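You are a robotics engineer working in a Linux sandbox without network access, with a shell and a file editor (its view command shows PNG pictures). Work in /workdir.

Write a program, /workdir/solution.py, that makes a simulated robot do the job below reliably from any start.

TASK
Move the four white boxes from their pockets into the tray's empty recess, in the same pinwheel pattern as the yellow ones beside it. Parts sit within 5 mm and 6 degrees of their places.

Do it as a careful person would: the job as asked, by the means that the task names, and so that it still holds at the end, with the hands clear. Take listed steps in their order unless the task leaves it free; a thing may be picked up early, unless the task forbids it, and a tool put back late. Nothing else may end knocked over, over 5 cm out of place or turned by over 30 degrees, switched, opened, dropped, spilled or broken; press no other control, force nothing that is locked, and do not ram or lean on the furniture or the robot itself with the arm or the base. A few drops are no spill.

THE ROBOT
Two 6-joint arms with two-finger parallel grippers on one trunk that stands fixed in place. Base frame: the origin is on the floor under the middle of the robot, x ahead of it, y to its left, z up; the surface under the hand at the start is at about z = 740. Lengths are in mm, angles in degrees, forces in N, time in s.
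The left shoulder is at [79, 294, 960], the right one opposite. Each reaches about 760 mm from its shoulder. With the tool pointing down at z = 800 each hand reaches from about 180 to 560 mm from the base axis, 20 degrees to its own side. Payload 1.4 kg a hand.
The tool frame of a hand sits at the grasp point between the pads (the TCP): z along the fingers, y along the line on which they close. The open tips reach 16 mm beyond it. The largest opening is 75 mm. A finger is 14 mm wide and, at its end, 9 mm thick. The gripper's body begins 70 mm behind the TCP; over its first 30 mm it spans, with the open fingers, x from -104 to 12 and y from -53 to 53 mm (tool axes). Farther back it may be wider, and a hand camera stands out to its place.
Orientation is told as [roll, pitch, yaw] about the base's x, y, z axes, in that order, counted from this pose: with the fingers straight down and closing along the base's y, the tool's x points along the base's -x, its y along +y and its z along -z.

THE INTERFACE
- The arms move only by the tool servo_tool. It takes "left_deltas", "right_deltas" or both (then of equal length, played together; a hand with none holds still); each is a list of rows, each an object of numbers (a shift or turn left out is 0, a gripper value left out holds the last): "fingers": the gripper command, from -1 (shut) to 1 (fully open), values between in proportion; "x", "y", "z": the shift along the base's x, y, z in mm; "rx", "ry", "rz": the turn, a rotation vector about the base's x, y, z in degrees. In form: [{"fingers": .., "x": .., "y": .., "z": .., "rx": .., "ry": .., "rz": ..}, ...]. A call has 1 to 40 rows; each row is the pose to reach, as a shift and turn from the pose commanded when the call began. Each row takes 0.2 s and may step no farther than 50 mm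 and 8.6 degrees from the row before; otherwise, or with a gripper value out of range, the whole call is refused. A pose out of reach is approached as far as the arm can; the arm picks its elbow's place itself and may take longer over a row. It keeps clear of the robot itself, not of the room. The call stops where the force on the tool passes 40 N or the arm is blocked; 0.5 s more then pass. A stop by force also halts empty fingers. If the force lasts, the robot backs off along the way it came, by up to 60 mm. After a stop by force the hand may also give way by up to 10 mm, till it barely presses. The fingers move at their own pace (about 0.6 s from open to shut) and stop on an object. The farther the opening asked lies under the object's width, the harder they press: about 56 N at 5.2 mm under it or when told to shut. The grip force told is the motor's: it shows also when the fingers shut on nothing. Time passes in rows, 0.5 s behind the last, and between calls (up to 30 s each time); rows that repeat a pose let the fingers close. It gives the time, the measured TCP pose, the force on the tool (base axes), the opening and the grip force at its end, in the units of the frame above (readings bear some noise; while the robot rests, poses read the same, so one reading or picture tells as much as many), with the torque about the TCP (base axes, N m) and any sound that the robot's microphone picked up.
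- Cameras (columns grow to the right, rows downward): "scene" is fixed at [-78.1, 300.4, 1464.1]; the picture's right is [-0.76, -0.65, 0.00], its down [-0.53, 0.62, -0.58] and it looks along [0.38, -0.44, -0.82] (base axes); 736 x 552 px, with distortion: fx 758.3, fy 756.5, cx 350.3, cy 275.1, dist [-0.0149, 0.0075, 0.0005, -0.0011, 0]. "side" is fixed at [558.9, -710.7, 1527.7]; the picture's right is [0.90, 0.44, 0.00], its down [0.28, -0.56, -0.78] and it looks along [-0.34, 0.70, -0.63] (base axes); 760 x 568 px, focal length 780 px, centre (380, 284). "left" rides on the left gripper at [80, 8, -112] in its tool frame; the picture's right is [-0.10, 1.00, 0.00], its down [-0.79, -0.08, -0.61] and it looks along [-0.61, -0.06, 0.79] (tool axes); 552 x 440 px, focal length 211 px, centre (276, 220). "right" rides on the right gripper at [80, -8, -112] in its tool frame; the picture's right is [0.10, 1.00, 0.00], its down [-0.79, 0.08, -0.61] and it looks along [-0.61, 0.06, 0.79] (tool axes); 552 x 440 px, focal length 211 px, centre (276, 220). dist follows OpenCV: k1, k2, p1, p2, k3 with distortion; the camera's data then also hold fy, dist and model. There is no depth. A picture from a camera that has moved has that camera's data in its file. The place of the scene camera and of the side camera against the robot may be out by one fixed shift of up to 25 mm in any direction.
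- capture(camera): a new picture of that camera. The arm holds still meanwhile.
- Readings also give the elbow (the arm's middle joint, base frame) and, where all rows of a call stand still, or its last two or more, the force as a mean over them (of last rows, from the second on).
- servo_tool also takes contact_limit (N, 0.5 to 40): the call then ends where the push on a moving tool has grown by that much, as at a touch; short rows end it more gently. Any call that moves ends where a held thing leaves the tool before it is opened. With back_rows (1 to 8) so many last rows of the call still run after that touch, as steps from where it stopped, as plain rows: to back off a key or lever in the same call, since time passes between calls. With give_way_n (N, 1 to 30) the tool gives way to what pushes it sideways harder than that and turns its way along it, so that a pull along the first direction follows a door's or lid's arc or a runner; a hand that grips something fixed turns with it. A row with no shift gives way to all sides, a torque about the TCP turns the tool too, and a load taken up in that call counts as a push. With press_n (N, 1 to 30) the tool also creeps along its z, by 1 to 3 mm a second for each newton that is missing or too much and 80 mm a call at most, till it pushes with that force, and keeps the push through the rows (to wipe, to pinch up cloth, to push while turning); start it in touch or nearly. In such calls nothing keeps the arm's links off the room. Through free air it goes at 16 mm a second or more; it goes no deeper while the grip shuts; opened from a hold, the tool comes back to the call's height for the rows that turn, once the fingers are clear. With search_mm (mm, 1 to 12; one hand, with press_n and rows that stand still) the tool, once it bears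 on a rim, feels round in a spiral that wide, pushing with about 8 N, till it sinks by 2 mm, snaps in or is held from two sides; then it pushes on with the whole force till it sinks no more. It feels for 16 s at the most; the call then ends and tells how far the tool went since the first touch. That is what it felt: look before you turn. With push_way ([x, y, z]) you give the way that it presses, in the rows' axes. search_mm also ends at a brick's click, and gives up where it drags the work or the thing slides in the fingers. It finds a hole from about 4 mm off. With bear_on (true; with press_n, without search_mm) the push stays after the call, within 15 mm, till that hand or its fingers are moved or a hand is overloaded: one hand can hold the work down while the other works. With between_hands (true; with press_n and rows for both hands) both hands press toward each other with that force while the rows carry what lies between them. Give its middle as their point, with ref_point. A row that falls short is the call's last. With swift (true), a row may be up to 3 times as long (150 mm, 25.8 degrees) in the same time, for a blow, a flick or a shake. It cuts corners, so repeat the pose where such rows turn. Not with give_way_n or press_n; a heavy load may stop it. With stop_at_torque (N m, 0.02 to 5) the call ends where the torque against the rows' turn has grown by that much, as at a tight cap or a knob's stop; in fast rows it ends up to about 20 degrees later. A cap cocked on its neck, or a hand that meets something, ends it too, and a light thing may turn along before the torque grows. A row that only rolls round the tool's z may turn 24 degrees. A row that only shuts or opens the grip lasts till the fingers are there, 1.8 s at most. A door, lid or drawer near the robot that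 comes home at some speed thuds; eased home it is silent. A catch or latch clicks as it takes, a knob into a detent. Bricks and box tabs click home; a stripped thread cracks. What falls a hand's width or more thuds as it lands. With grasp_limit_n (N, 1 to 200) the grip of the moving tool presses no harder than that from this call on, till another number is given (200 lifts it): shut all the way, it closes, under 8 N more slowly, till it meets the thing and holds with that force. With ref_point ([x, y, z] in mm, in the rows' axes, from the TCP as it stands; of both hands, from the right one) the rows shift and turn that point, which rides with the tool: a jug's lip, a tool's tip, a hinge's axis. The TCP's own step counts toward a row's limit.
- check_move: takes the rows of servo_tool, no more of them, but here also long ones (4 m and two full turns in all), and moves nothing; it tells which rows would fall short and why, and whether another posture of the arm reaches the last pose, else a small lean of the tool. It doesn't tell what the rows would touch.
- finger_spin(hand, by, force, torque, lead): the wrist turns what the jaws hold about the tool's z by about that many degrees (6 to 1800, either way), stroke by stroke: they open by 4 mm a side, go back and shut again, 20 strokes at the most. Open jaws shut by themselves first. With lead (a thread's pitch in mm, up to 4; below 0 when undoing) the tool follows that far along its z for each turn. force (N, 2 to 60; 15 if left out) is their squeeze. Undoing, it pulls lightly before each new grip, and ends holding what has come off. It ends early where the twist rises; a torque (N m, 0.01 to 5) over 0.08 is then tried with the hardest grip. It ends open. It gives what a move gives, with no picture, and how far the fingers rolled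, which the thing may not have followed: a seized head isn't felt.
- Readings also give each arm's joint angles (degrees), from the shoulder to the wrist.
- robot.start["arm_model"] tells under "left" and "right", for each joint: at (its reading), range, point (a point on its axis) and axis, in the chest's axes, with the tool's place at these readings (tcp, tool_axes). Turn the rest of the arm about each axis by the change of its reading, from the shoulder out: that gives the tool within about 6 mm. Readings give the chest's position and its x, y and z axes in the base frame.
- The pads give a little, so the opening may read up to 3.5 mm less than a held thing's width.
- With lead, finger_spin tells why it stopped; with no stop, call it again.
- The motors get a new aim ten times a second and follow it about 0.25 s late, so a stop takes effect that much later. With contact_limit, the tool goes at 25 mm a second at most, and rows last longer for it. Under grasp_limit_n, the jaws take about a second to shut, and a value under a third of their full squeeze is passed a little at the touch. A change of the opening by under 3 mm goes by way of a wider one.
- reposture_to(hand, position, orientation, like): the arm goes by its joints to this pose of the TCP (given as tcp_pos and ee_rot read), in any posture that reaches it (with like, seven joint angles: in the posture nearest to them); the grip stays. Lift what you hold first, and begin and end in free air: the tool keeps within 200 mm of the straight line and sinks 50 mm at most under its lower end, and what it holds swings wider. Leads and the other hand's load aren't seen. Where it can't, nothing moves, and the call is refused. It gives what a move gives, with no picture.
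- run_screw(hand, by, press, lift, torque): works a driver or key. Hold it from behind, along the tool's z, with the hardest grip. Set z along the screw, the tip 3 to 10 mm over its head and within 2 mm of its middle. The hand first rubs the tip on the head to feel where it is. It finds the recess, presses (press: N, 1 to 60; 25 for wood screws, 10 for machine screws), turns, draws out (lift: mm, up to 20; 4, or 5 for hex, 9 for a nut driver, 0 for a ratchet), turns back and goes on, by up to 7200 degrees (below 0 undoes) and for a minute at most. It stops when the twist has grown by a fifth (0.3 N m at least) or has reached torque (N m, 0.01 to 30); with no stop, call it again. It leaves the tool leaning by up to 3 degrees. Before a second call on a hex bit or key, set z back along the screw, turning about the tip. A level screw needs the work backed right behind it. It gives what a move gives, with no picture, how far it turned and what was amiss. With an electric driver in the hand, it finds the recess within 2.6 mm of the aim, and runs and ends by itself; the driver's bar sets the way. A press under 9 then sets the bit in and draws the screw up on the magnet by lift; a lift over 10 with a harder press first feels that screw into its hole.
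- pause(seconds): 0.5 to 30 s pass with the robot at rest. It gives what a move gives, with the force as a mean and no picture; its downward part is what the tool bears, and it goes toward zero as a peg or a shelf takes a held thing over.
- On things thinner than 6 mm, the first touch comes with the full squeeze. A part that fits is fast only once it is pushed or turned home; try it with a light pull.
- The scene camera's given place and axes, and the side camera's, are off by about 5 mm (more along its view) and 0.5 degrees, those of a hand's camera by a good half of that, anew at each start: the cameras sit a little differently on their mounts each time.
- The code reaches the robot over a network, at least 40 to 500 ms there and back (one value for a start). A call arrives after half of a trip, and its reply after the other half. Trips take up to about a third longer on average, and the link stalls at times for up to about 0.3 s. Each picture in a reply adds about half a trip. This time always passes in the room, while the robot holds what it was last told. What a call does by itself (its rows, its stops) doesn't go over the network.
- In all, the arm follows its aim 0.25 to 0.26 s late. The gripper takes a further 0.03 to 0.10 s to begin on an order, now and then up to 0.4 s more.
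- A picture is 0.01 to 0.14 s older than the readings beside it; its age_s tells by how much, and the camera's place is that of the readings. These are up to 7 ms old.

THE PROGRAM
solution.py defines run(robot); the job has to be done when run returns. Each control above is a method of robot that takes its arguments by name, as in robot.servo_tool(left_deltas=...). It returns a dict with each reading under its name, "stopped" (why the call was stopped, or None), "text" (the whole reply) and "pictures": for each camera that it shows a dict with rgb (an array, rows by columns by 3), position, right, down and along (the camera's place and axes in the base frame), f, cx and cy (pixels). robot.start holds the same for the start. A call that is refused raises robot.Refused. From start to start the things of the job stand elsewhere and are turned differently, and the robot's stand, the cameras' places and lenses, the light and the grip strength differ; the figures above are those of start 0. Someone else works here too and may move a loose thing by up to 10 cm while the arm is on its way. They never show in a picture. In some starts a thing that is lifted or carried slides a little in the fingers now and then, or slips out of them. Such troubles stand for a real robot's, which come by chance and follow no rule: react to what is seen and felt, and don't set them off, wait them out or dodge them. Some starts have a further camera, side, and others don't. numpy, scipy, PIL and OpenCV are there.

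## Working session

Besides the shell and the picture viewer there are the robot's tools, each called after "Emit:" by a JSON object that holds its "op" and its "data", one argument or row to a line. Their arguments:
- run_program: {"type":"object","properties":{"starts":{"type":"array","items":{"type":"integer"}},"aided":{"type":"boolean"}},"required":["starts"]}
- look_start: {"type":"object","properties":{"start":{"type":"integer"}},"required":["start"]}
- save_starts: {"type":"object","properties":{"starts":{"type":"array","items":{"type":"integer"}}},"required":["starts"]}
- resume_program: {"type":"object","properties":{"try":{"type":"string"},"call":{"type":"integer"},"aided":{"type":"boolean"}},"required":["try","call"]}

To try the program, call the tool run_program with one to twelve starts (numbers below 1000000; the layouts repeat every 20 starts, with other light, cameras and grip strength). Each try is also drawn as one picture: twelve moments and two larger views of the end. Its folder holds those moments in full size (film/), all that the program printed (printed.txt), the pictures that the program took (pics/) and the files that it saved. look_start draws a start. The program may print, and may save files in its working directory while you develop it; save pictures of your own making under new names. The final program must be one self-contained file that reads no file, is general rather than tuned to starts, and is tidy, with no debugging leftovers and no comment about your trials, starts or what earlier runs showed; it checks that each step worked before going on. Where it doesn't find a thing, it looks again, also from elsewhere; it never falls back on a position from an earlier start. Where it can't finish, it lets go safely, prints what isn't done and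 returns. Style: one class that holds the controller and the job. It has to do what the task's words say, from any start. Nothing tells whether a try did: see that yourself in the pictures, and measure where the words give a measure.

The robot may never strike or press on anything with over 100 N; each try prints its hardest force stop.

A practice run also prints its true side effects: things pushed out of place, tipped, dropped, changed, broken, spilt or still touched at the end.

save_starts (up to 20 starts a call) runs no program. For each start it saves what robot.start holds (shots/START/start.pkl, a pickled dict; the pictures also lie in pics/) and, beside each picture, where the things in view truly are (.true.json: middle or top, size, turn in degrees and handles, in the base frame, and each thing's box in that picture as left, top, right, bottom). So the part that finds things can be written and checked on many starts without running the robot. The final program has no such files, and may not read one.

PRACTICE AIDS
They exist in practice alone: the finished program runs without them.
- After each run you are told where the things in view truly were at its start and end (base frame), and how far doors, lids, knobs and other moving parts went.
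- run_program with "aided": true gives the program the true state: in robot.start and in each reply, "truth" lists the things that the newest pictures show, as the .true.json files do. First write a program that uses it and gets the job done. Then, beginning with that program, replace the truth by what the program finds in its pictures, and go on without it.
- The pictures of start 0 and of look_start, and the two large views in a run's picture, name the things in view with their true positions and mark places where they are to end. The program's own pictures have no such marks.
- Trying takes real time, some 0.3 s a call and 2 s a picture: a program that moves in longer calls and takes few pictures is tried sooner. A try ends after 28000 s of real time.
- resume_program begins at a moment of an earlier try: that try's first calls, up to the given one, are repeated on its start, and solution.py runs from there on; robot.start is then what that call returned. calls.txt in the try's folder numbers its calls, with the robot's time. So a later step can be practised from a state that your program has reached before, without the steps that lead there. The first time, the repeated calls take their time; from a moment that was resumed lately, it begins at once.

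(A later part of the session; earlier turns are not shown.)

View /workdir/pics/m_scene0.png

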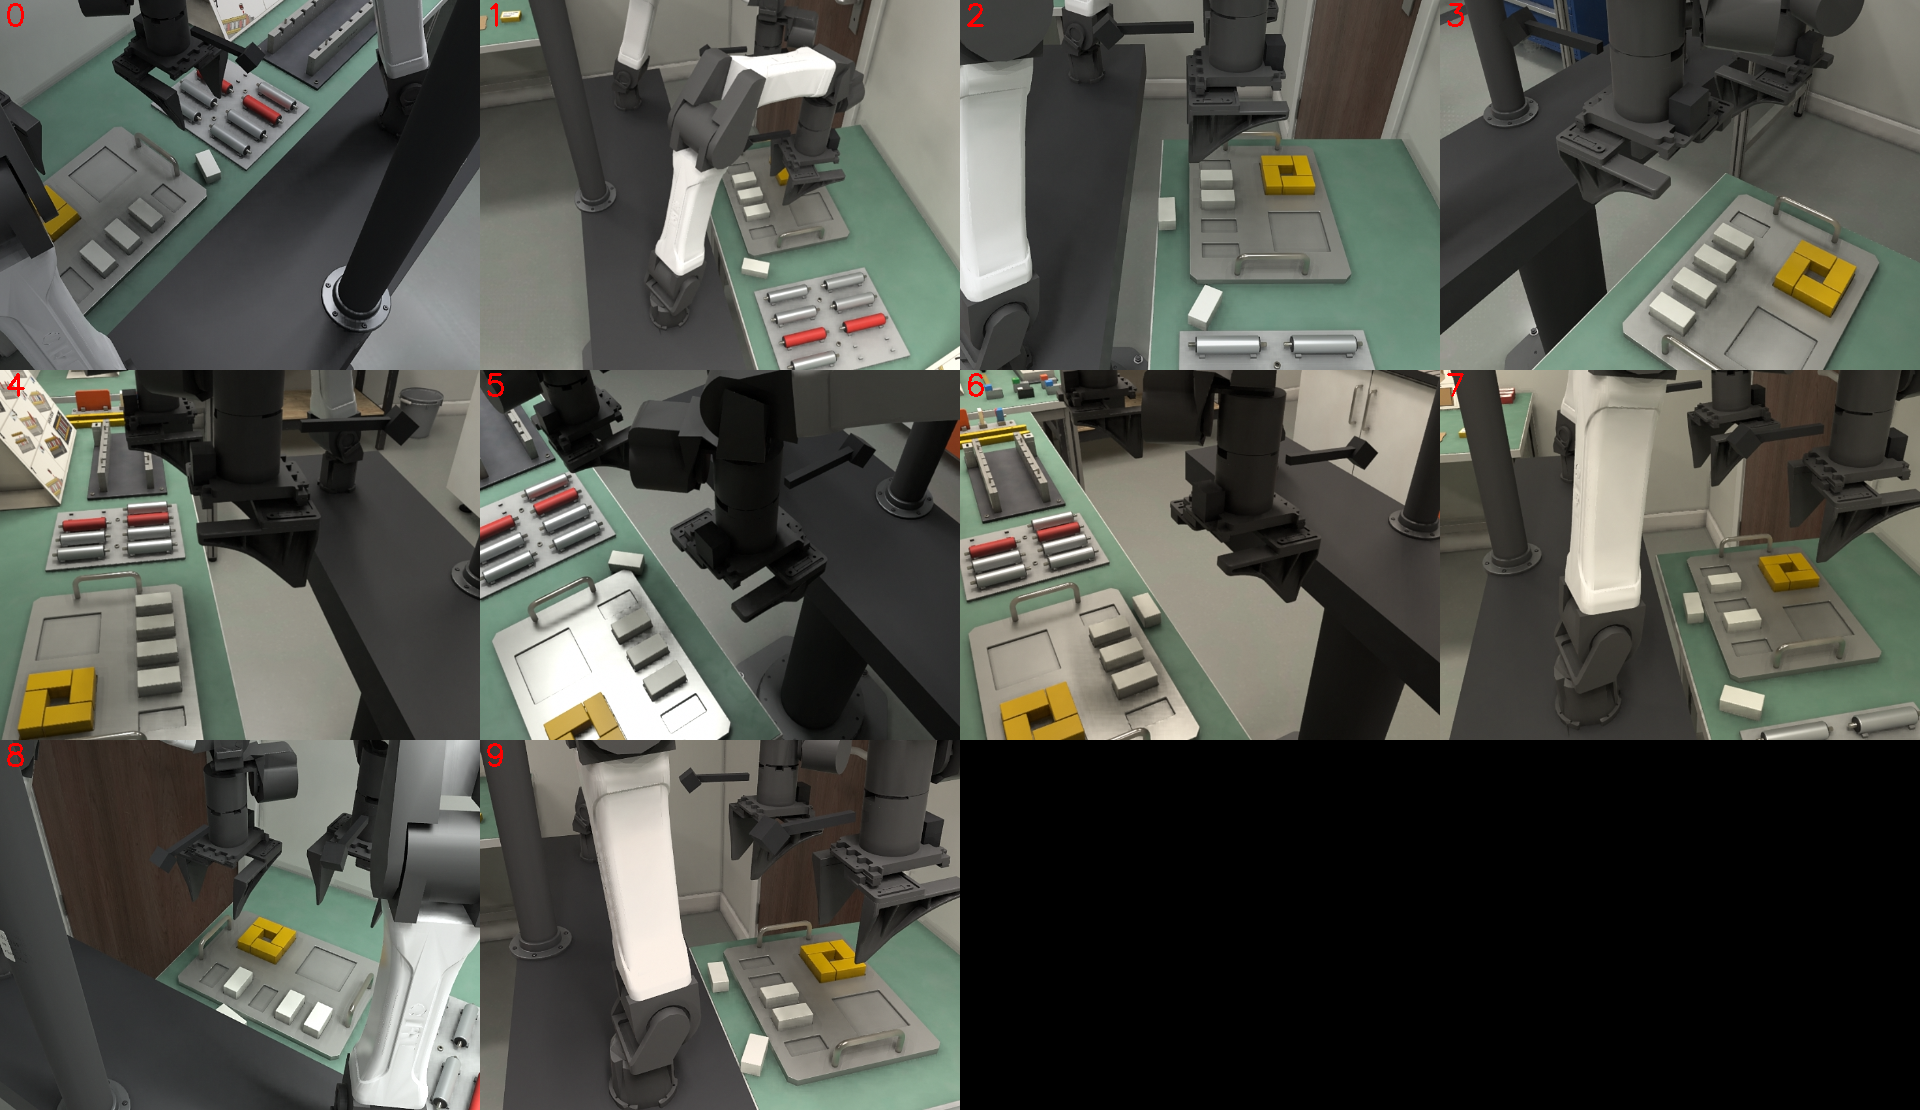

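View /workdir/pics/m_left0.png

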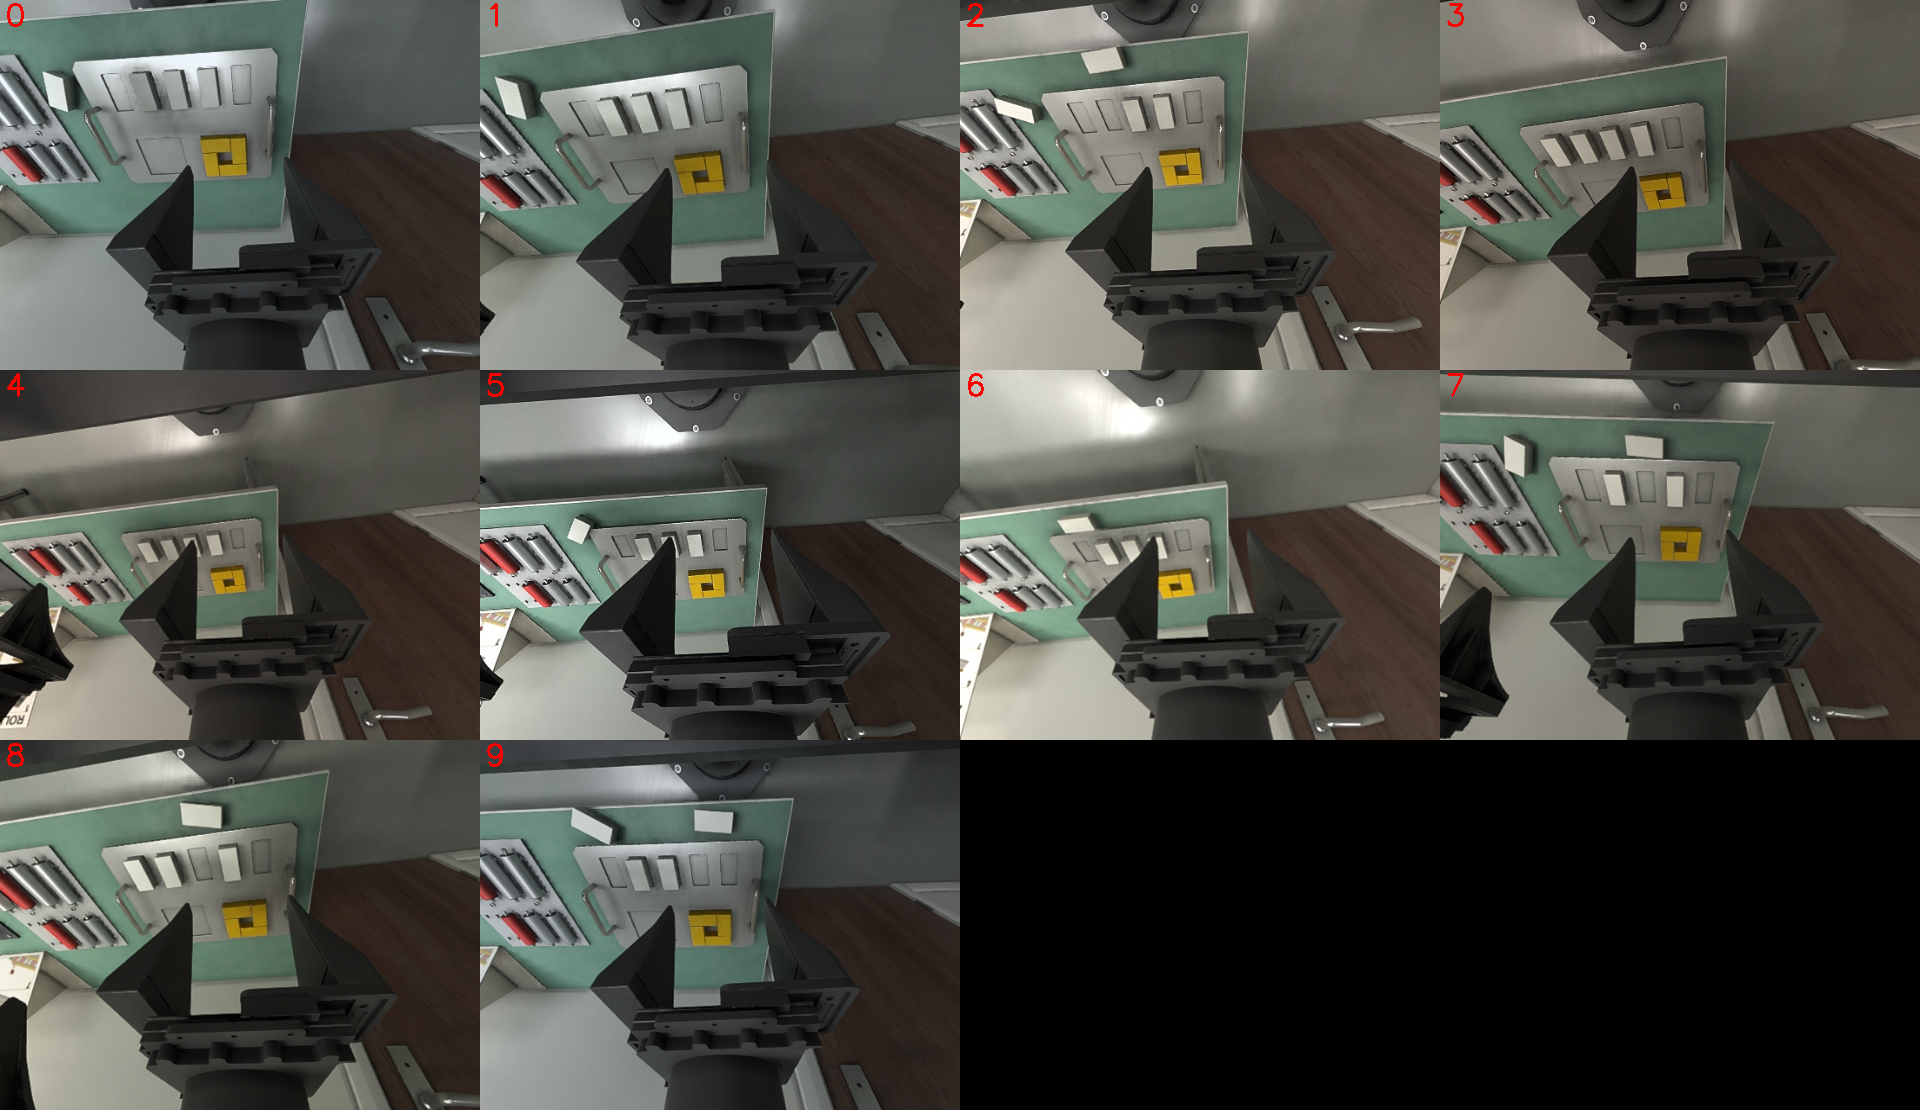

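View /workdir/pics/m_right1.png

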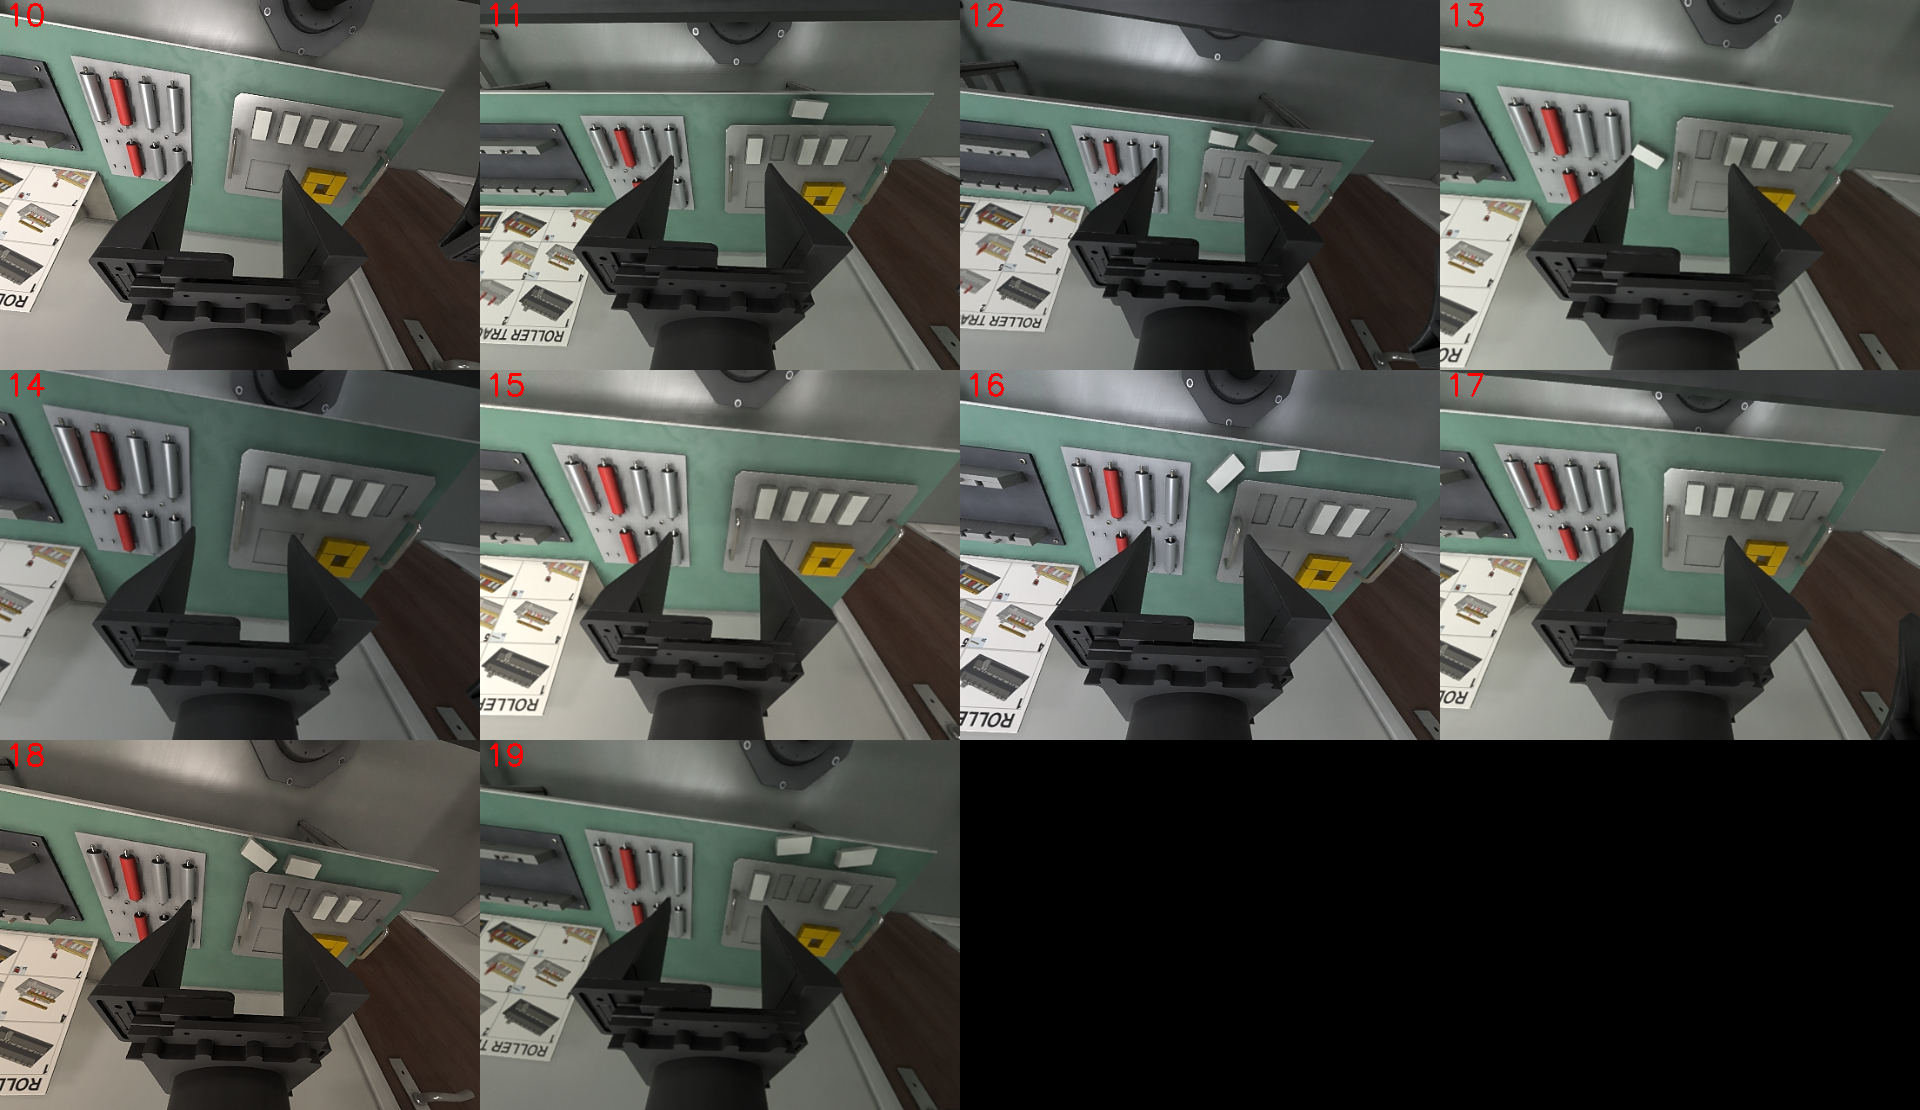

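View /workdir/pics/m_side1.png

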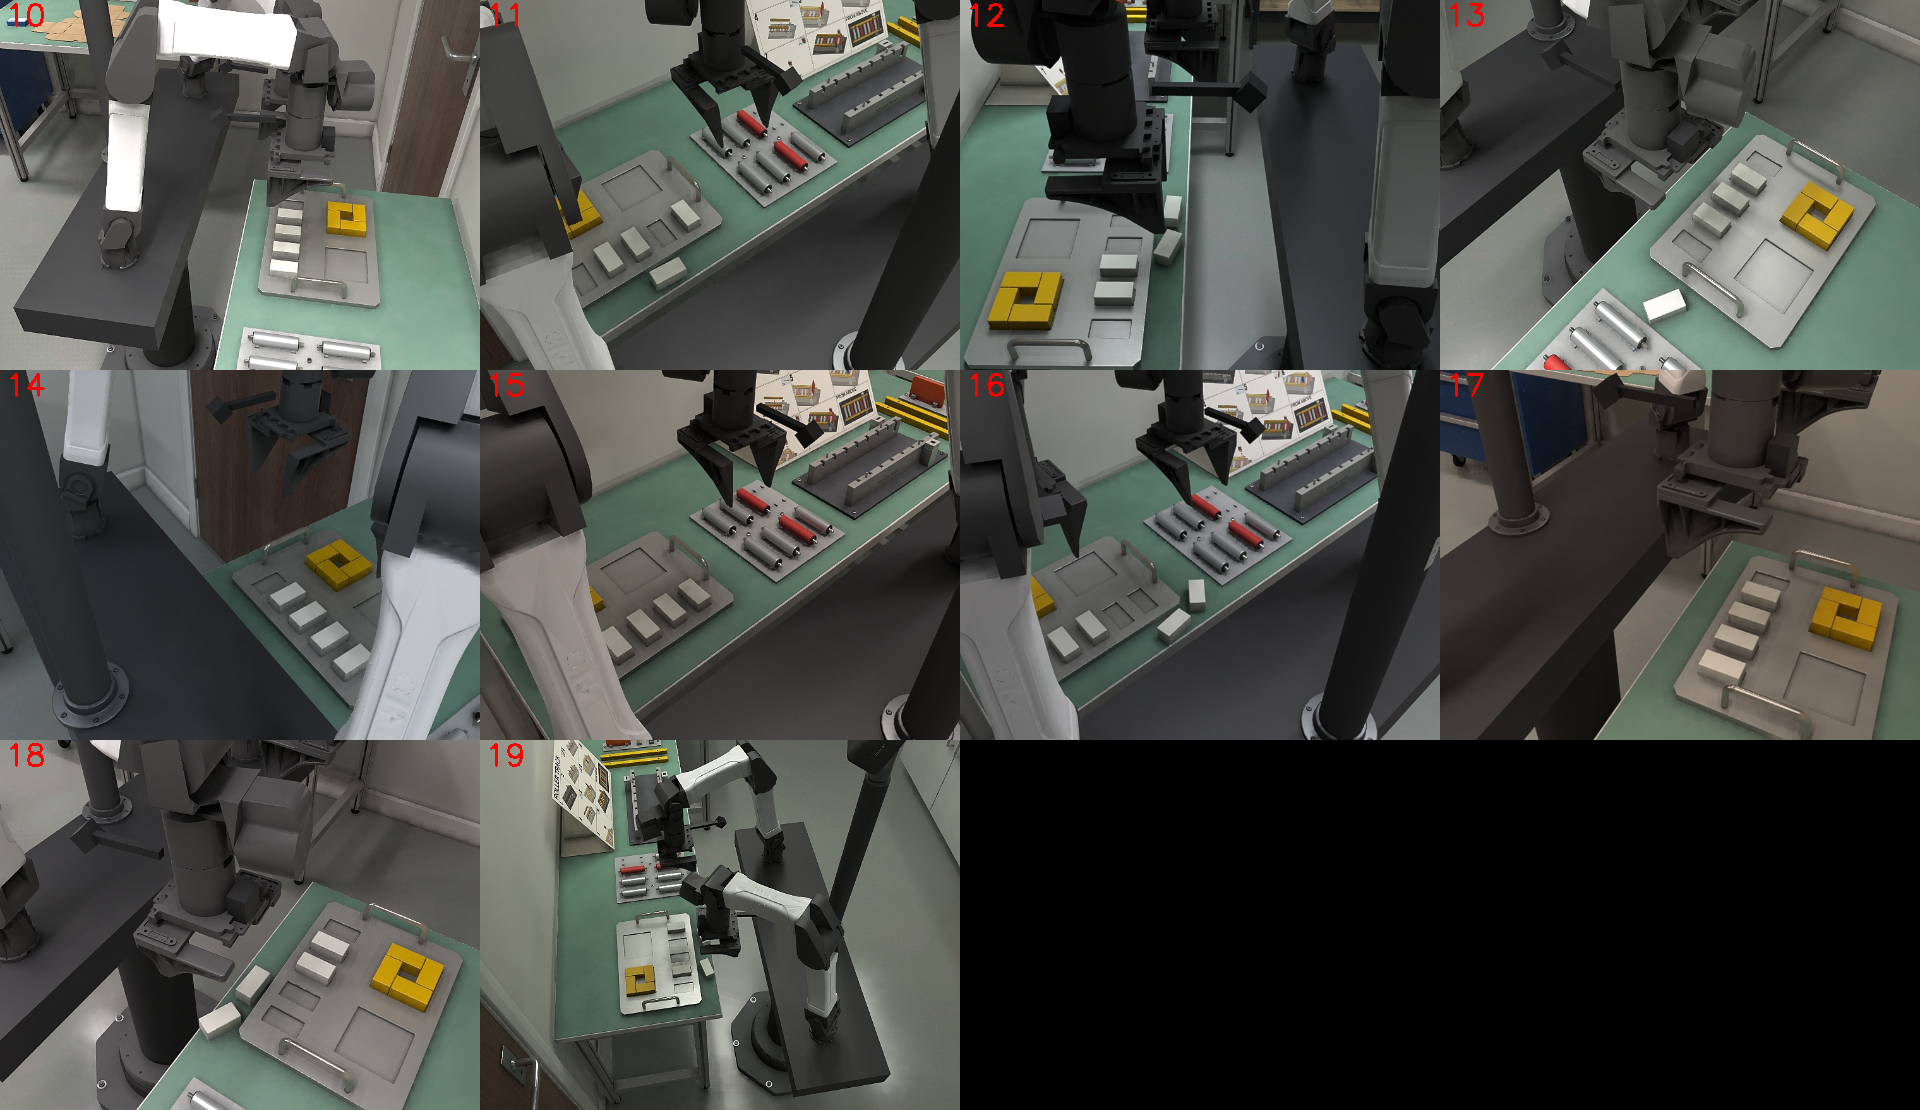

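```bash
cd /workdir; mkdir -p dev; cat > dev/base.py <<'E'
import numpy as np, pickle, time
from scipy.spatial.transform import Rotation as Rot
DOWN=np.diag([-1.,1,-1])
def R_of(rpy): return Rot.from_euler('xyz',rpy,degrees=True).as_matrix()@DOWN
class B:
    def __init__(s,robot):
        s.r=robot; s.st=dict(robot.start); s.log=[('start',dict(robot.start))]
    def upd(s,r,tag):
        s.st.update(r); s.log.append((tag,dict(r))); return r
    def pose(s,h): return np.array(s.st[h+'_tcp_pos'],float),R_of(s.st[h+'_ee_rot'])
    def rel(s,h,d,rv=(0,0,0),fingers=None,step=25,hold=1,**kw):
        d=np.array(d,float); rv=np.array(rv,float)
        n=int(max(1,np.ceil(np.linalg.norm(d)/step),np.ceil(np.linalg.norm(rv)/7)))
        rows=[]
        for i in list(range(1,n+1))+[n]*hold:
            t=i/n; row=dict(zip(['x','y','z','rx','ry','rz'],map(float,np.r_[d,rv]*t)))
            if fingers is not None: row['fingers']=fingers
            rows.append(row)
        r=s.r.servo_tool(**{h+'_deltas':rows},**kw); s.upd(r,'move')
        print('rel',h,d.round(1),rv.round(1),'->',r[h+'_tcp_pos'],r[h+'_ee_rot'],'F',r[h+'_contact_force'],'op',r[h+'_opening'],r[h+'_grip_force'],r['stopped'],'t',r['clock'],list(r.get('pictures',{})))
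        return r
    def goto(s,h,p,rpy,**kw):
        p0,R0=s.pose(h)
        return s.rel(h,np.array(p)-p0,Rot.from_matrix(R_of(rpy)@R0.T).as_rotvec(degrees=True),**kw)
    def cap(s,c,tag=''):
        r=s.r.capture(camera=c); s.upd(r,'cap '+c+' '+tag); return r
    def save(s): pickle.dump(s.log,open('log.pkl','wb'))
E
cat dev/base.py > solution.py; cat >> solution.py <<'E'
def run(robot):
    b=B(robot)
    tray=[t for t in robot.start['truth'] if t['name']=='pallet tray'][0]['centre']
    x,y=tray[:2]
    r=b.rel('left',[-30,170,0]); print(r['text']); print(r.keys())
    h='right'
    for p,rpy in [((x+20,y-30,900),(0,0,0)),((x+55,y-64,860),(0,0,0)),((x+55,y-64,810),(0,0,0)),((x+55,y-64,790),(0,0,0)),((x+55,y-64,790),(0,-20,0)),((x+55,y-64,820),(0,0,60)),((x-72,y,820),(0,0,90)),((x-72,y,820),(0,0,0)),((x-72,y,795),(0,0,0))]:
        b.goto(h,p,rpy); b.goto(h,p,rpy); r=b.cap(h); b.cap('side')
    print(r['text'])
    for d in [(1,0,0)]*6+[(-1,0,0)]*6+[(0,1,0)]*6+[(0,-1,0)]*6+[(0,0,1)]*6+[(0,0,-1)]*6:
        b.rel(h,d)
    for f in (0.5,0,-0.25,-1):
        b.rel(h,(0,0,0),fingers=f,hold=3); b.cap(h)
    b.rel(h,(0,0,100))
    b.save()
E
```

```text
(no output)
```

Emit:
{"op": "run_program", "data": {
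  "starts": [0],
  "aided": true
}}

```text
start 0: the program ran to its end; ended at 96 s after 82 calls; force stops 0; side effects: none; picture: runs/002_start0/film.png
truly, at the start (base frame, mm): pallet box middle [305.0, 162.0, 758.0], turned -90.0 degrees; pallet box middle [305.0, 110.0, 758.0], turned -90.0 degrees; pallet box middle [305.0, 58.0, 758.0], turned -90.0 degrees; pallet box middle [297.0, -88.0, 751.0], turned -116.0 degrees; steel roller middle [305.0, -158.0, 757.0], turned -90.0 degrees; pallet box middle [418.0, 203.0, 758.0], turned 90.0 degrees; pallet box middle [403.0, 160.0, 758.0], turned -180.0 degrees; pallet box middle [461.0, 188.0, 758.0], turned 0.0 degrees; steel roller middle [305.0, -206.0, 757.0], turned -90.0 degrees; pallet box middle [446.0, 146.0, 758.0], turned -90.0 degrees; pallet tray middle [377.0, 110.0, 767.0], turned -90.0 degrees; steel roller middle [429.0, -158.0, 757.0], turned -90.0 degrees; brake roller middle [305.0, -254.0, 757.0], turned -90.0 degrees; steel roller middle [429.0, -206.0, 757.0], turned -90.0 degrees; steel roller middle [305.0, -302.0, 757.0], turned -90.0 degrees; brake roller middle [429.0, -254.0, 757.0], turned -90.0 degrees
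truly, at the end (base frame, mm): pallet box middle [305.0, 162.0, 758.0], turned -90.0 degrees; pallet box middle [305.0, 109.0, 758.0], turned -90.0 degrees; pallet box middle [304.0, 59.0, 758.0], turned -90.0 degrees; pallet box middle [297.0, -88.0, 751.0], turned -116.0 degrees; pallet tray middle [377.0, 110.0, 767.0], turned -90.0 degrees; pallet box middle [403.0, 160.0, 758.0], turned -180.0 degrees; pallet box middle [446.0, 146.0, 758.0], turned -90.0 degrees; pallet box middle [418.0, 203.0, 758.0], turned 90.0 degrees; pallet box middle [461.0, 188.0, 758.0], turned 0.0 degrees; steel roller middle [305.0, -158.0, 757.0], turned -90.0 degrees; steel roller middle [429.0, -158.0, 757.0], turned -90.0 degrees; steel roller middle [305.0, -206.0, 757.0], turned -90.0 degrees; steel roller middle [429.0, -206.0, 757.0], turned -90.0 degrees; brake roller middle [305.0, -254.0, 757.0], turned -90.0 degrees; brake roller middle [429.0, -254.0, 757.0], turned -90.0 degrees; steel roller middle [305.0, -302.0, 757.0], turned -90.0 degrees
0.3] F [0.2, 1.6, 0.2] op 75.1 0.0 None t 65.9 []
rel right [ 0. -1.  0.] [0. 0. 0.] -> [306.7, 111.0, 789.8] [-0.2, 0.1, -0.3] F [0.3, 0.8, 1.4] op 75.1 0.1 None t 67.2 []
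rel right [ 0. -1.  0.] [0. 0. 0.] -> [306.9, 110.5, 789.9] [-0.2, 0.1, -0.4] F [0.0, 1.1, -0.3] op 75.1 0.1 None t 68.4 []
rel right [ 0. -1.  0.] [0. 0. 0.] -> [307.0, 110.0, 790.0] [-0.2, 0.0, -0.4] F [0.8, 1.8, 1.1] op 75.1 0.0 None t 69.6 []
rel right [0. 0. 1.] [0. 0. 0.] -> [307.1, 109.8, 790.0] [-0.2, 0.1, -0.4] F [0.9, 1.1, 0.4] op 75.1 0.1 None t 70.9 []
rel right [0. 0. 1.] [0. 0. 0.] -> [306.4, 109.2, 789.9] [-0.4, 0.2, -0.4] F [0.5, 1.2, -0.7] op 75.1 0.2 None t 72.1 []
rel right [0. 0. 1.] [0. 0. 0.] -> [305.7, 108.6, 790.2] [-0.5, 0.3, -0.4] F [0.9, 0.5, 0.5] op 75.1 0.0 None t 73.4 []
rel right [0. 0. 1.] [0. 0. 0.] -> [305.1, 107.9, 790.4] [-0.7, 0.4, -0.4] F [0.9, 0.8, -0.3] op 75.1 0.0 None t 74.6 []
rel right [0. 0. 1.] [0. 0. 0.] -> [305.2, 107.8, 790.4] [-0.7, 0.4, -0.4] F [0.0, -0.6, 0.0] op 75.1 0.0 None t 75.9 []
rel right [0. 0. 1.] [0. 0. 0.] -> [305.0, 107.1, 790.5] [-0.8, 0.5, -0.4] F [-0.1, 0.1, 0.5] op 75.1 0.0 None t 77.1 []
rel right [ 0.  0. -1.] [0. 0. 0.] -> [305.2, 107.0, 790.4] [-0.8, 0.5, -0.4] F [0.3, -0.3, -0.5] op 75.1 0.1 None t 78.4 []
rel right [ 0.  0. -1.] [0. 0. 0.] -> [304.7, 107.4, 790.2] [-0.8, 0.5, -0.3] F [1.0, 0.4, 0.3] op 75.1 0.0 None t 79.6 []
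rel right [ 0.  0. -1.] [0. 0. 0.] -> [305.1, 107.0, 790.1] [-0.8, 0.5, -0.4] F [0.7, -0.5, 0.2] op 75.1 0.0 None t 80.8 []
rel right [ 0.  0. -1.] [0. 0. 0.] -> [305.2, 107.0, 790.0] [-0.8, 0.5, -0.4] F [0.3, -0.6, 0.2] op 75.1 0.1 None t 82.1 []
rel right [ 0.  0. -1.] [0. 0. 0.] -> [304.8, 107.2, 789.3] [-0.8, 0.5, -0.4] F [-0.2, -0.3, 0.3] op 75.1 0.1 None t 83.3 []
rel right [ 0.  0. -1.] [0. 0. 0.] -> [303.6, 108.1, 789.1] [-0.8, 0.5, -0.2] F [-1.2, -2.5, 1.4] op 75.1 0.1 None t 84.6 []
rel right [0. 0. 0.] [0. 0. 0.] -> [305.6, 108.8, 790.1] [-0.5, 0.3, -0.3] F [1.6, 2.5, 1.0] op 56.1 0.1 None t 86.4 []
rel right [0. 0. 0.] [0. 0. 0.] -> [306.7, 111.0, 793.5] [0.2, -0.1, -0.4] F [0.5, 0.7, 0.1] op 37.9 0.0 None t 88.7 []
rel right [0. 0. 0.] [0. 0. 0.] -> [306.5, 113.9, 794.0] [0.8, -0.1, -0.5] F [-1.4, 0.4, 1.1] op 28.3 0.2 None t 90.8 []
rel right [0. 0. 0.] [0. 0. 0.] -> [305.1, 112.9, 793.3] [1.0, 0.3, -0.6] F [-0.9, -0.2, 0.0] op 0.1 42.2 None t 93.1 []
rel right [  0.   0. 100.] [0. 0. 0.] -> [304.5, 109.3, 890.2] [0.2, 0.4, -0.5] F [-2.0, -3.7, -0.9] op 0.1 41.7 None t 95.4 []
```

```bash
cd /workdir; ls runs/002_start0 runs/002_start0/pics | head -40; cut -c1-190 runs/002_start0/printed.txt | head -95
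```

```text
runs/002_start0:
calls.txt
film
film.png
log.pkl
pics
printed.txt
solution.py

runs/002_start0/pics:
000_left.json
000_left.png
000_right.json
000_right.png
000_scene.json
000_scene.png
000_side.json
000_side.png
005_right.json
005_right.png
006_side.json
006_side.png
009_right.json
009_right.png
010_side.json
010_side.png
014_right.json
014_right.png
015_side.json
015_side.png
018_right.json
018_right.png
019_side.json
019_side.png
023_right.json
023_right.png
024_side.json
024_side.png
028_right.json
028_right.png
rel left [-30. 170.   0.] [0. 0. 0.] -> [304.9, 378.1, 977.4] [0.4, 0.1, 0.0] F [0.8, -1.2, 0.5] op 74.9 0.0 None t 2.4 []
clock: 2.4
left_tcp_pos: [304.9, 378.1, 977.4]
left_ee_rot: [0.4, 0.1, 0.0]
left_contact_force: [0.8, -1.2, 0.5]
left_ft_torque: [-0.01, -0.01, 0.02]
left_opening: 74.9
left_grip_force: 0.0
left_joint angles: [-14.9, 5.9, 0.0, 99.0, 75.1, 90.4, -14.9]
left_elbow: [105.9, 311.0, 1224.7]
right_tcp_pos: [270.2, -45.1, 955.7]
right_ee_rot: [0.0, -0.3, 0.2]
right_contact_force: [0.0, -0.1, -0.4]
right_ft_torque: [0.01, 0.0, 0.0]
right_opening: 75.1
right_grip_force: 0.1
right_joint angles: [45.2, 19.3, 0.0, 87.4, 73.1, 90.2, 45.0]
right_elbow: [136.8, -223.4, 1208.9]
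left joints allow a turn about the tool's z of: [100.0, -140.0]
chest position: [0.1, 0.1, 959.8]
chest axes: [[1.0, 0.0, 0.0], [0.0, 1.0, 0.0], [0.0, 0.0, 1.0]]
dict_keys(['stopped', 'text', 'clock', 'left_tcp_pos', 'left_ee_rot', 'left_contact_force', 'left_ft_torque', 'left_opening', 'left_grip_force', 'left_joint angles', 'left_elbow', 'right_tcp
rel right [126.8 125.1 -55.7] [-0.   0.3 -0.2] -> [363.7, 48.3, 914.5] [0.6, -0.9, 0.2] F [-0.9, -1.2, -1.2] op 75.1 0.1 None t 4.6 []
rel right [ 33.3  31.7 -14.5] [-0.6  0.9 -0.2] -> [365.1, 49.4, 912.9] [0.6, -0.8, 0.1] F [-0.2, -1.6, -0.4] op 75.1 0.0 None t 5.6 []
rel right [ 66.9  -3.4 -52.9] [-0.6  0.8 -0.1] -> [376.1, 50.9, 903.9] [1.0, -1.3, 0.0] F [-2.3, -1.5, -0.3] op 75.1 0.1 None t 7.7 []
rel right [ 55.9  -4.9 -43.9] [-1.   1.3 -0. ] -> [384.2, 49.3, 895.4] [1.0, -1.4, -0.1] F [-1.9, -1.0, -0.4] op 75.1 0.0 None t 8.8 []
rel right [ 47.8  -3.3 -85.4] [-1.   1.4  0.1] -> [411.5, 48.0, 847.7] [1.3, -1.3, -0.2] F [-1.7, -0.9, -0.4] op 75.1 0.2 None t 11.3 []
rel right [ 20.5  -2.  -37.7] [-1.3  1.3  0.2] -> [413.5, 45.6, 841.0] [1.1, -1.0, -0.1] F [-0.7, -1.2, 0.1] op 75.1 0.0 None t 12.3 []
rel right [ 18.5   0.4 -51. ] [-1.1  1.   0.1] -> [418.8, 45.3, 823.1] [0.8, -0.8, -0.2] F [0.2, 0.0, 0.0] op 75.1 0.1 None t 14.6 []
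rel right [ 13.2   0.7 -33.1] [-0.8  0.8  0.2] -> [418.0, 42.0, 817.9] [0.3, -0.2, -0.2] F [0.0, 0.0, -0.4] op 75.1 0.1 None t 15.6 []
rel right [ 14.    4.  -27.9] [ -0.3 -19.8   0.1] -> [435.1, 43.6, 786.6] [-0.1, -19.3, 0.1] F [1.8, 2.0, -0.6] op 75.1 0.1 None t 18.3 []
rel right [-3.1  2.4  3.4] [ 0.1 -0.7 -0.1] -> [428.5, 42.9, 785.8] [-0.7, -19.3, 0.4] F [1.1, -0.2, 0.2] op 75.1 0.1 None t 19.6 []
rel right [ 3.5  3.1 34.2] [-9.5 17.8 59.1] -> [426.5, 42.6, 812.0] [-2.2, -4.5, 45.7] F [-1.2, -0.5, -0.1] op 75.1 0.0 None t 23.1 []
rel right [5.5 3.4 8. ] [-2.3  4.5 14.4] -> [428.0, 44.1, 814.4] [-1.9, -5.0, 46.4] F [0.1, -0.1, -0.9] op 75.1 0.1 None t 24.1 []
rel right [-123.    65.9    5.6] [-4.   3.7 43.7] -> [306.0, 108.8, 818.3] [0.1, 0.3, 89.7] F [-0.2, 1.6, 0.7] op 75.1 0.2 None t 27.6 []
rel right [-1.   1.2  1.7] [ 0.3 -0.1  0.3] -> [305.2, 109.7, 819.5] [0.0, 0.1, 89.9] F [-0.4, 0.4, -0.3] op 75.1 0.1 None t 28.8 []
rel right [-0.2  0.3  0.5] [  0.1  -0.1 -89.9] -> [301.0, 111.3, 818.7] [-0.5, 0.4, 1.2] F [-0.5, -0.8, -0.4] op 75.1 0.1 None t 33.5 []
rel right [ 4.  -1.3  1.3] [ 0.5 -0.4 -1.2] -> [304.9, 110.2, 820.7] [0.1, -0.2, -0.1] F [0.7, -0.5, -0.2] op 75.1 0.0 None t 34.8 []
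rel right [  0.1  -0.2 -25.7] [-0.1  0.2  0.1] -> [307.1, 112.9, 804.9] [1.0, -0.8, -0.1] F [0.5, 0.1, -0.1] op 75.1 0.2 None t 37.2 []
rel right [-2.1 -2.9 -9.9] [-1.   0.8  0.1] -> [303.5, 108.2, 790.8] [-0.5, 0.2, -0.1] F [0.0, -0.5, 0.3] op 75.1 0.0 None t 38.5 []
taken
rel right [1. 0. 0.] [0. 0. 0.] -> [304.4, 108.3, 790.8] [-0.5, 0.2, -0.2] F [0.4, -1.0, -0.1] op 75.1 0.0 None t 40.8 []
rel right [1. 0. 0.] [0. 0. 0.] -> [306.1, 109.4, 790.4] [-0.3, 0.1, -0.2] F [-0.4, -0.9, 0.3] op 75.1 0.1 None t 42.1 []
rel right [1. 0. 0.] [0. 0. 0.] -> [307.4, 108.5, 790.6] [-0.3, 0.1, -0.3] F [-1.3, -0.6, 0.7] op 75.1 0.1 None t 43.3 []
rel right [1. 0. 0.] [0. 0. 0.] -> [308.5, 109.7, 790.3] [-0.3, 0.1, -0.3] F [0.0, -0.2, -0.1] op 75.1 0.1 None t 44.5 []
rel right [1. 0. 0.] [0. 0. 0.] -> [309.6, 109.6, 790.7] [-0.3, 0.1, -0.3] F [-0.1, -1.2, -0.4] op 75.1 0.0 None t 45.8 []
rel right [1. 0. 0.] [0. 0. 0.] -> [310.0, 110.0, 790.6] [-0.3, 0.1, -0.3] F [-1.0, -0.8, 0.4] op 75.1 0.1 None t 47.0 []
rel right [-1.  0.  0.] [0. 0. 0.] -> [309.8, 109.8, 790.3] [-0.3, 0.1, -0.3] F [0.7, -0.1, 0.0] op 75.1 0.0 None t 48.3 []
rel right [-1.  0.  0.] [0. 0. 0.] -> [309.7, 109.7, 790.2] [-0.3, 0.1, -0.3] F [0.0, 0.2, 0.1] op 75.1 0.0 None t 49.6 []
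rel right [-1.  0.  0.] [0. 0. 0.] -> [309.1, 108.6, 789.4] [-0.4, 0.3, -0.3] F [-0.9, -0.3, 1.7] op 75.1 0.0 None t 50.8 []
rel right [-1.  0.  0.] [0. 0. 0.] -> [308.8, 109.4, 789.5] [-0.3, 0.1, -0.3] F [0.9, 1.5, 0.7] op 75.1 0.1 None t 52.1 []
rel right [-1.  0.  0.] [0. 0. 0.] -> [307.8, 108.6, 789.7] [-0.3, 0.1, -0.2] F [0.4, 1.0, 0.0] op 75.1 0.1 None t 53.4 []
rel right [-1.  0.  0.] [0. 0. 0.] -> [307.5, 108.8, 789.8] [-0.2, 0.1, -0.2] F [0.9, 2.0, 1.4] op 75.1 0.0 None t 54.6 []
rel right [0. 1. 0.] [0. 0. 0.] -> [306.7, 108.8, 789.7] [-0.3, 0.1, -0.2] F [-0.6, -0.3, -0.5] op 75.1 0.0 None t 55.8 []
rel right [0. 1. 0.] [0. 0. 0.] -> [306.4, 109.4, 790.4] [-0.4, 0.2, -0.2] F [-0.2, -0.1, 0.1] op 75.1 0.1 None t 57.1 []
rel right [0. 1. 0.] [0. 0. 0.] -> [306.4, 109.4, 790.4] [-0.4, 0.2, -0.2] F [-0.5, -0.5, 0.2] op 75.1 0.1 None t 58.4 []
rel right [0. 1. 0.] [0. 0. 0.] -> [307.0, 110.9, 790.4] [-0.3, 0.1, -0.2] F [-0.8, -1.5, -0.9] op 75.1 0.1 None t 59.6 []
rel right [0. 1. 0.] [0. 0. 0.] -> [306.6, 112.1, 790.2] [-0.3, 0.1, -0.2] F [-0.6, -0.1, 0.6] op 75.1 0.2 None t 60.9 []
rel right [0. 1. 0.] [0. 0. 0.] -> [306.6, 112.5, 790.4] [-0.4, 0.2, -0.2] F [-1.0, -3.1, 0.1] op 75.1 0.0 None t 62.1 []
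rel right [ 0. -1.  0.] [0. 0. 0.] -> [307.3, 112.7, 791.1] [-0.3, 0.1, -0.2] F [0.2, 0.4, -0.2] op 75.1 0.1 None t 63.4 []
rel right [ 0. -1.  0.] [0. 0. 0.] -> [306.9, 111.8, 789.5] [-0.4, 0.2, -0.3] F [0.9, 1.2, 0.7] op 75.1 0.0 None t 64.7 []
rel right [ 0. -1.  0.] [0. 0. 0.] -> [307.3, 111.4, 789.6] [-0.3, 0.1, -0.3] F [0.2, 1.6, 0.2] op 75.1 0.0 None t 65.9 []
rel right [ 0. -1.  0.] [0. 0. 0.] -> [306.7, 111.0, 789.8] [-0.2, 0.1, -0.3] F [0.3, 0.8, 1.4] op 75.1 0.1 None t 67.2 []
rel right [ 0. -1.  0.] [0. 0. 0.] -> [306.9, 110.5, 789.9] [-0.2, 0.1, -0.4] F [0.0, 1.1, -0.3] op 75.1 0.1 None t 68.4 []
rel right [ 0. -1.  0.] [0. 0. 0.] -> [307.0, 110.0, 790.0] [-0.2, 0.0, -0.4] F [0.8, 1.8, 1.1] op 75.1 0.0 None t 69.6 []
rel right [0. 0. 1.] [0. 0. 0.] -> [307.1, 109.8, 790.0] [-0.2, 0.1, -0.4] F [0.9, 1.1, 0.4] op 75.1 0.1 None t 70.9 []
rel right [0. 0. 1.] [0. 0. 0.] -> [306.4, 109.2, 789.9] [-0.4, 0.2, -0.4] F [0.5, 1.2, -0.7] op 75.1 0.2 None t 72.1 []
rel right [0. 0. 1.] [0. 0. 0.] -> [305.7, 108.6, 790.2] [-0.5, 0.3, -0.4] F [0.9, 0.5, 0.5] op 75.1 0.0 None t 73.4 []
rel right [0. 0. 1.] [0. 0. 0.] -> [305.1, 107.9, 790.4] [-0.7, 0.4, -0.4] F [0.9, 0.8, -0.3] op 75.1 0.0 None t 74.6 []
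rel right [0. 0. 1.] [0. 0. 0.] -> [305.2, 107.8, 790.4] [-0.7, 0.4, -0.4] F [0.0, -0.6, 0.0] op 75.1 0.0 None t 75.9 []
rel right [0. 0. 1.] [0. 0. 0.] -> [305.0, 107.1, 790.5] [-0.8, 0.5, -0.4] F [-0.1, 0.1, 0.5] op 75.1 0.0 None t 77.1 []
rel right [ 0.  0. -1.] [0. 0. 0.] -> [305.2, 107.0, 790.4] [-0.8, 0.5, -0.4] F [0.3, -0.3, -0.5] op 75.1 0.1 None t 78.4 []
rel right [ 0.  0. -1.] [0. 0. 0.] -> [304.7, 107.4, 790.2] [-0.8, 0.5, -0.3] F [1.0, 0.4, 0.3] op 75.1 0.0 None t 79.6 []
rel right [ 0.  0. -1.] [0. 0. 0.] -> [305.1, 107.0, 790.1] [-0.8, 0.5, -0.4] F [0.7, -0.5, 0.2] op 75.1 0.0 None t 80.8 []
rel right [ 0.  0. -1.] [0. 0. 0.] -> [305.2, 107.0, 790.0] [-0.8, 0.5, -0.4] F [0.3, -0.6, 0.2] op 75.1 0.1 None t 82.1 []
rel right [ 0.  0. -1.] [0. 0. 0.] -> [304.8, 107.2, 789.3] [-0.8, 0.5, -0.4] F [-0.2, -0.3, 0.3] op 75.1 0.1 None t 83.3 []
rel right [ 0.  0. -1.] [0. 0. 0.] -> [303.6, 108.1, 789.1] [-0.8, 0.5, -0.2] F [-1.2, -2.5, 1.4] op 75.1 0.1 None t 84.6 []
rel right [0. 0. 0.] [0. 0. 0.] -> [305.6, 108.8, 790.1] [-0.5, 0.3, -0.3] F [1.6, 2.5, 1.0] op 56.1 0.1 None t 86.4 []
rel right [0. 0. 0.] [0. 0. 0.] -> [306.7, 111.0, 793.5] [0.2, -0.1, -0.4] F [0.5, 0.7, 0.1] op 37.9 0.0 None t 88.7 []
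rel right [0. 0. 0.] [0. 0. 0.] -> [306.5, 113.9, 794.0] [0.8, -0.1, -0.5] F [-1.4, 0.4, 1.1] op 28.3 0.2 None t 90.8 []
rel right [0. 0. 0.] [0. 0. 0.] -> [305.1, 112.9, 793.3] [1.0, 0.3, -0.6] F [-0.9, -0.2, 0.0] op 0.1 42.2 None t 93.1 []
rel right [  0.   0. 100.] [0. 0. 0.] -> [304.5, 109.3, 890.2] [0.2, 0.4, -0.5] F [-2.0, -3.7, -0.9] op 0.1 41.7 None t 95.4 []
```

```bash
cd /workdir; ls runs/002_start0/pics/*.png | xargs -n1 basename | tr '\n' ' '; python3 -c "
import cv2,numpy as np,glob
f=sorted(glob.glob('runs/002_start0/pics/*right.png'))
ims=[cv2.imread(x) for x in f]
sel=[2,4,5,7,9,12]
cv2.imwrite('pics/a.png',np.vstack([np.hstack([ims[i] for i in sel[:3]]),np.hstack([ims[i] for i in sel[3:]])]))
f=sorted(glob.glob('runs/002_start0/pics/*side.png'))
ims=[cv2.resize(cv2.imread(x)[130:430,360:660],None,fx=1.8,fy=1.8,interpolation=cv2.INTER_CUBIC) for x in f]
ims=[(255*(i/255.)**0.6).astype(np.uint8) for i in ims]
cv2.imwrite('pics/b.png',np.hstack([ims[i] for i in (5,7,9)]))
"
```

```text
000_left.png 000_right.png 000_scene.png 000_side.png 005_right.png 006_side.png 009_right.png 010_side.png 014_right.png 015_side.png 018_right.png 019_side.png 023_right.png 024_side.png 028_right.png 029_side.png 033_right.png 034_side.png 038_right.png 039_side.png 042_right.png 043_side.png 089_right.png 091_right.png 094_right.png 096_right.png 
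```

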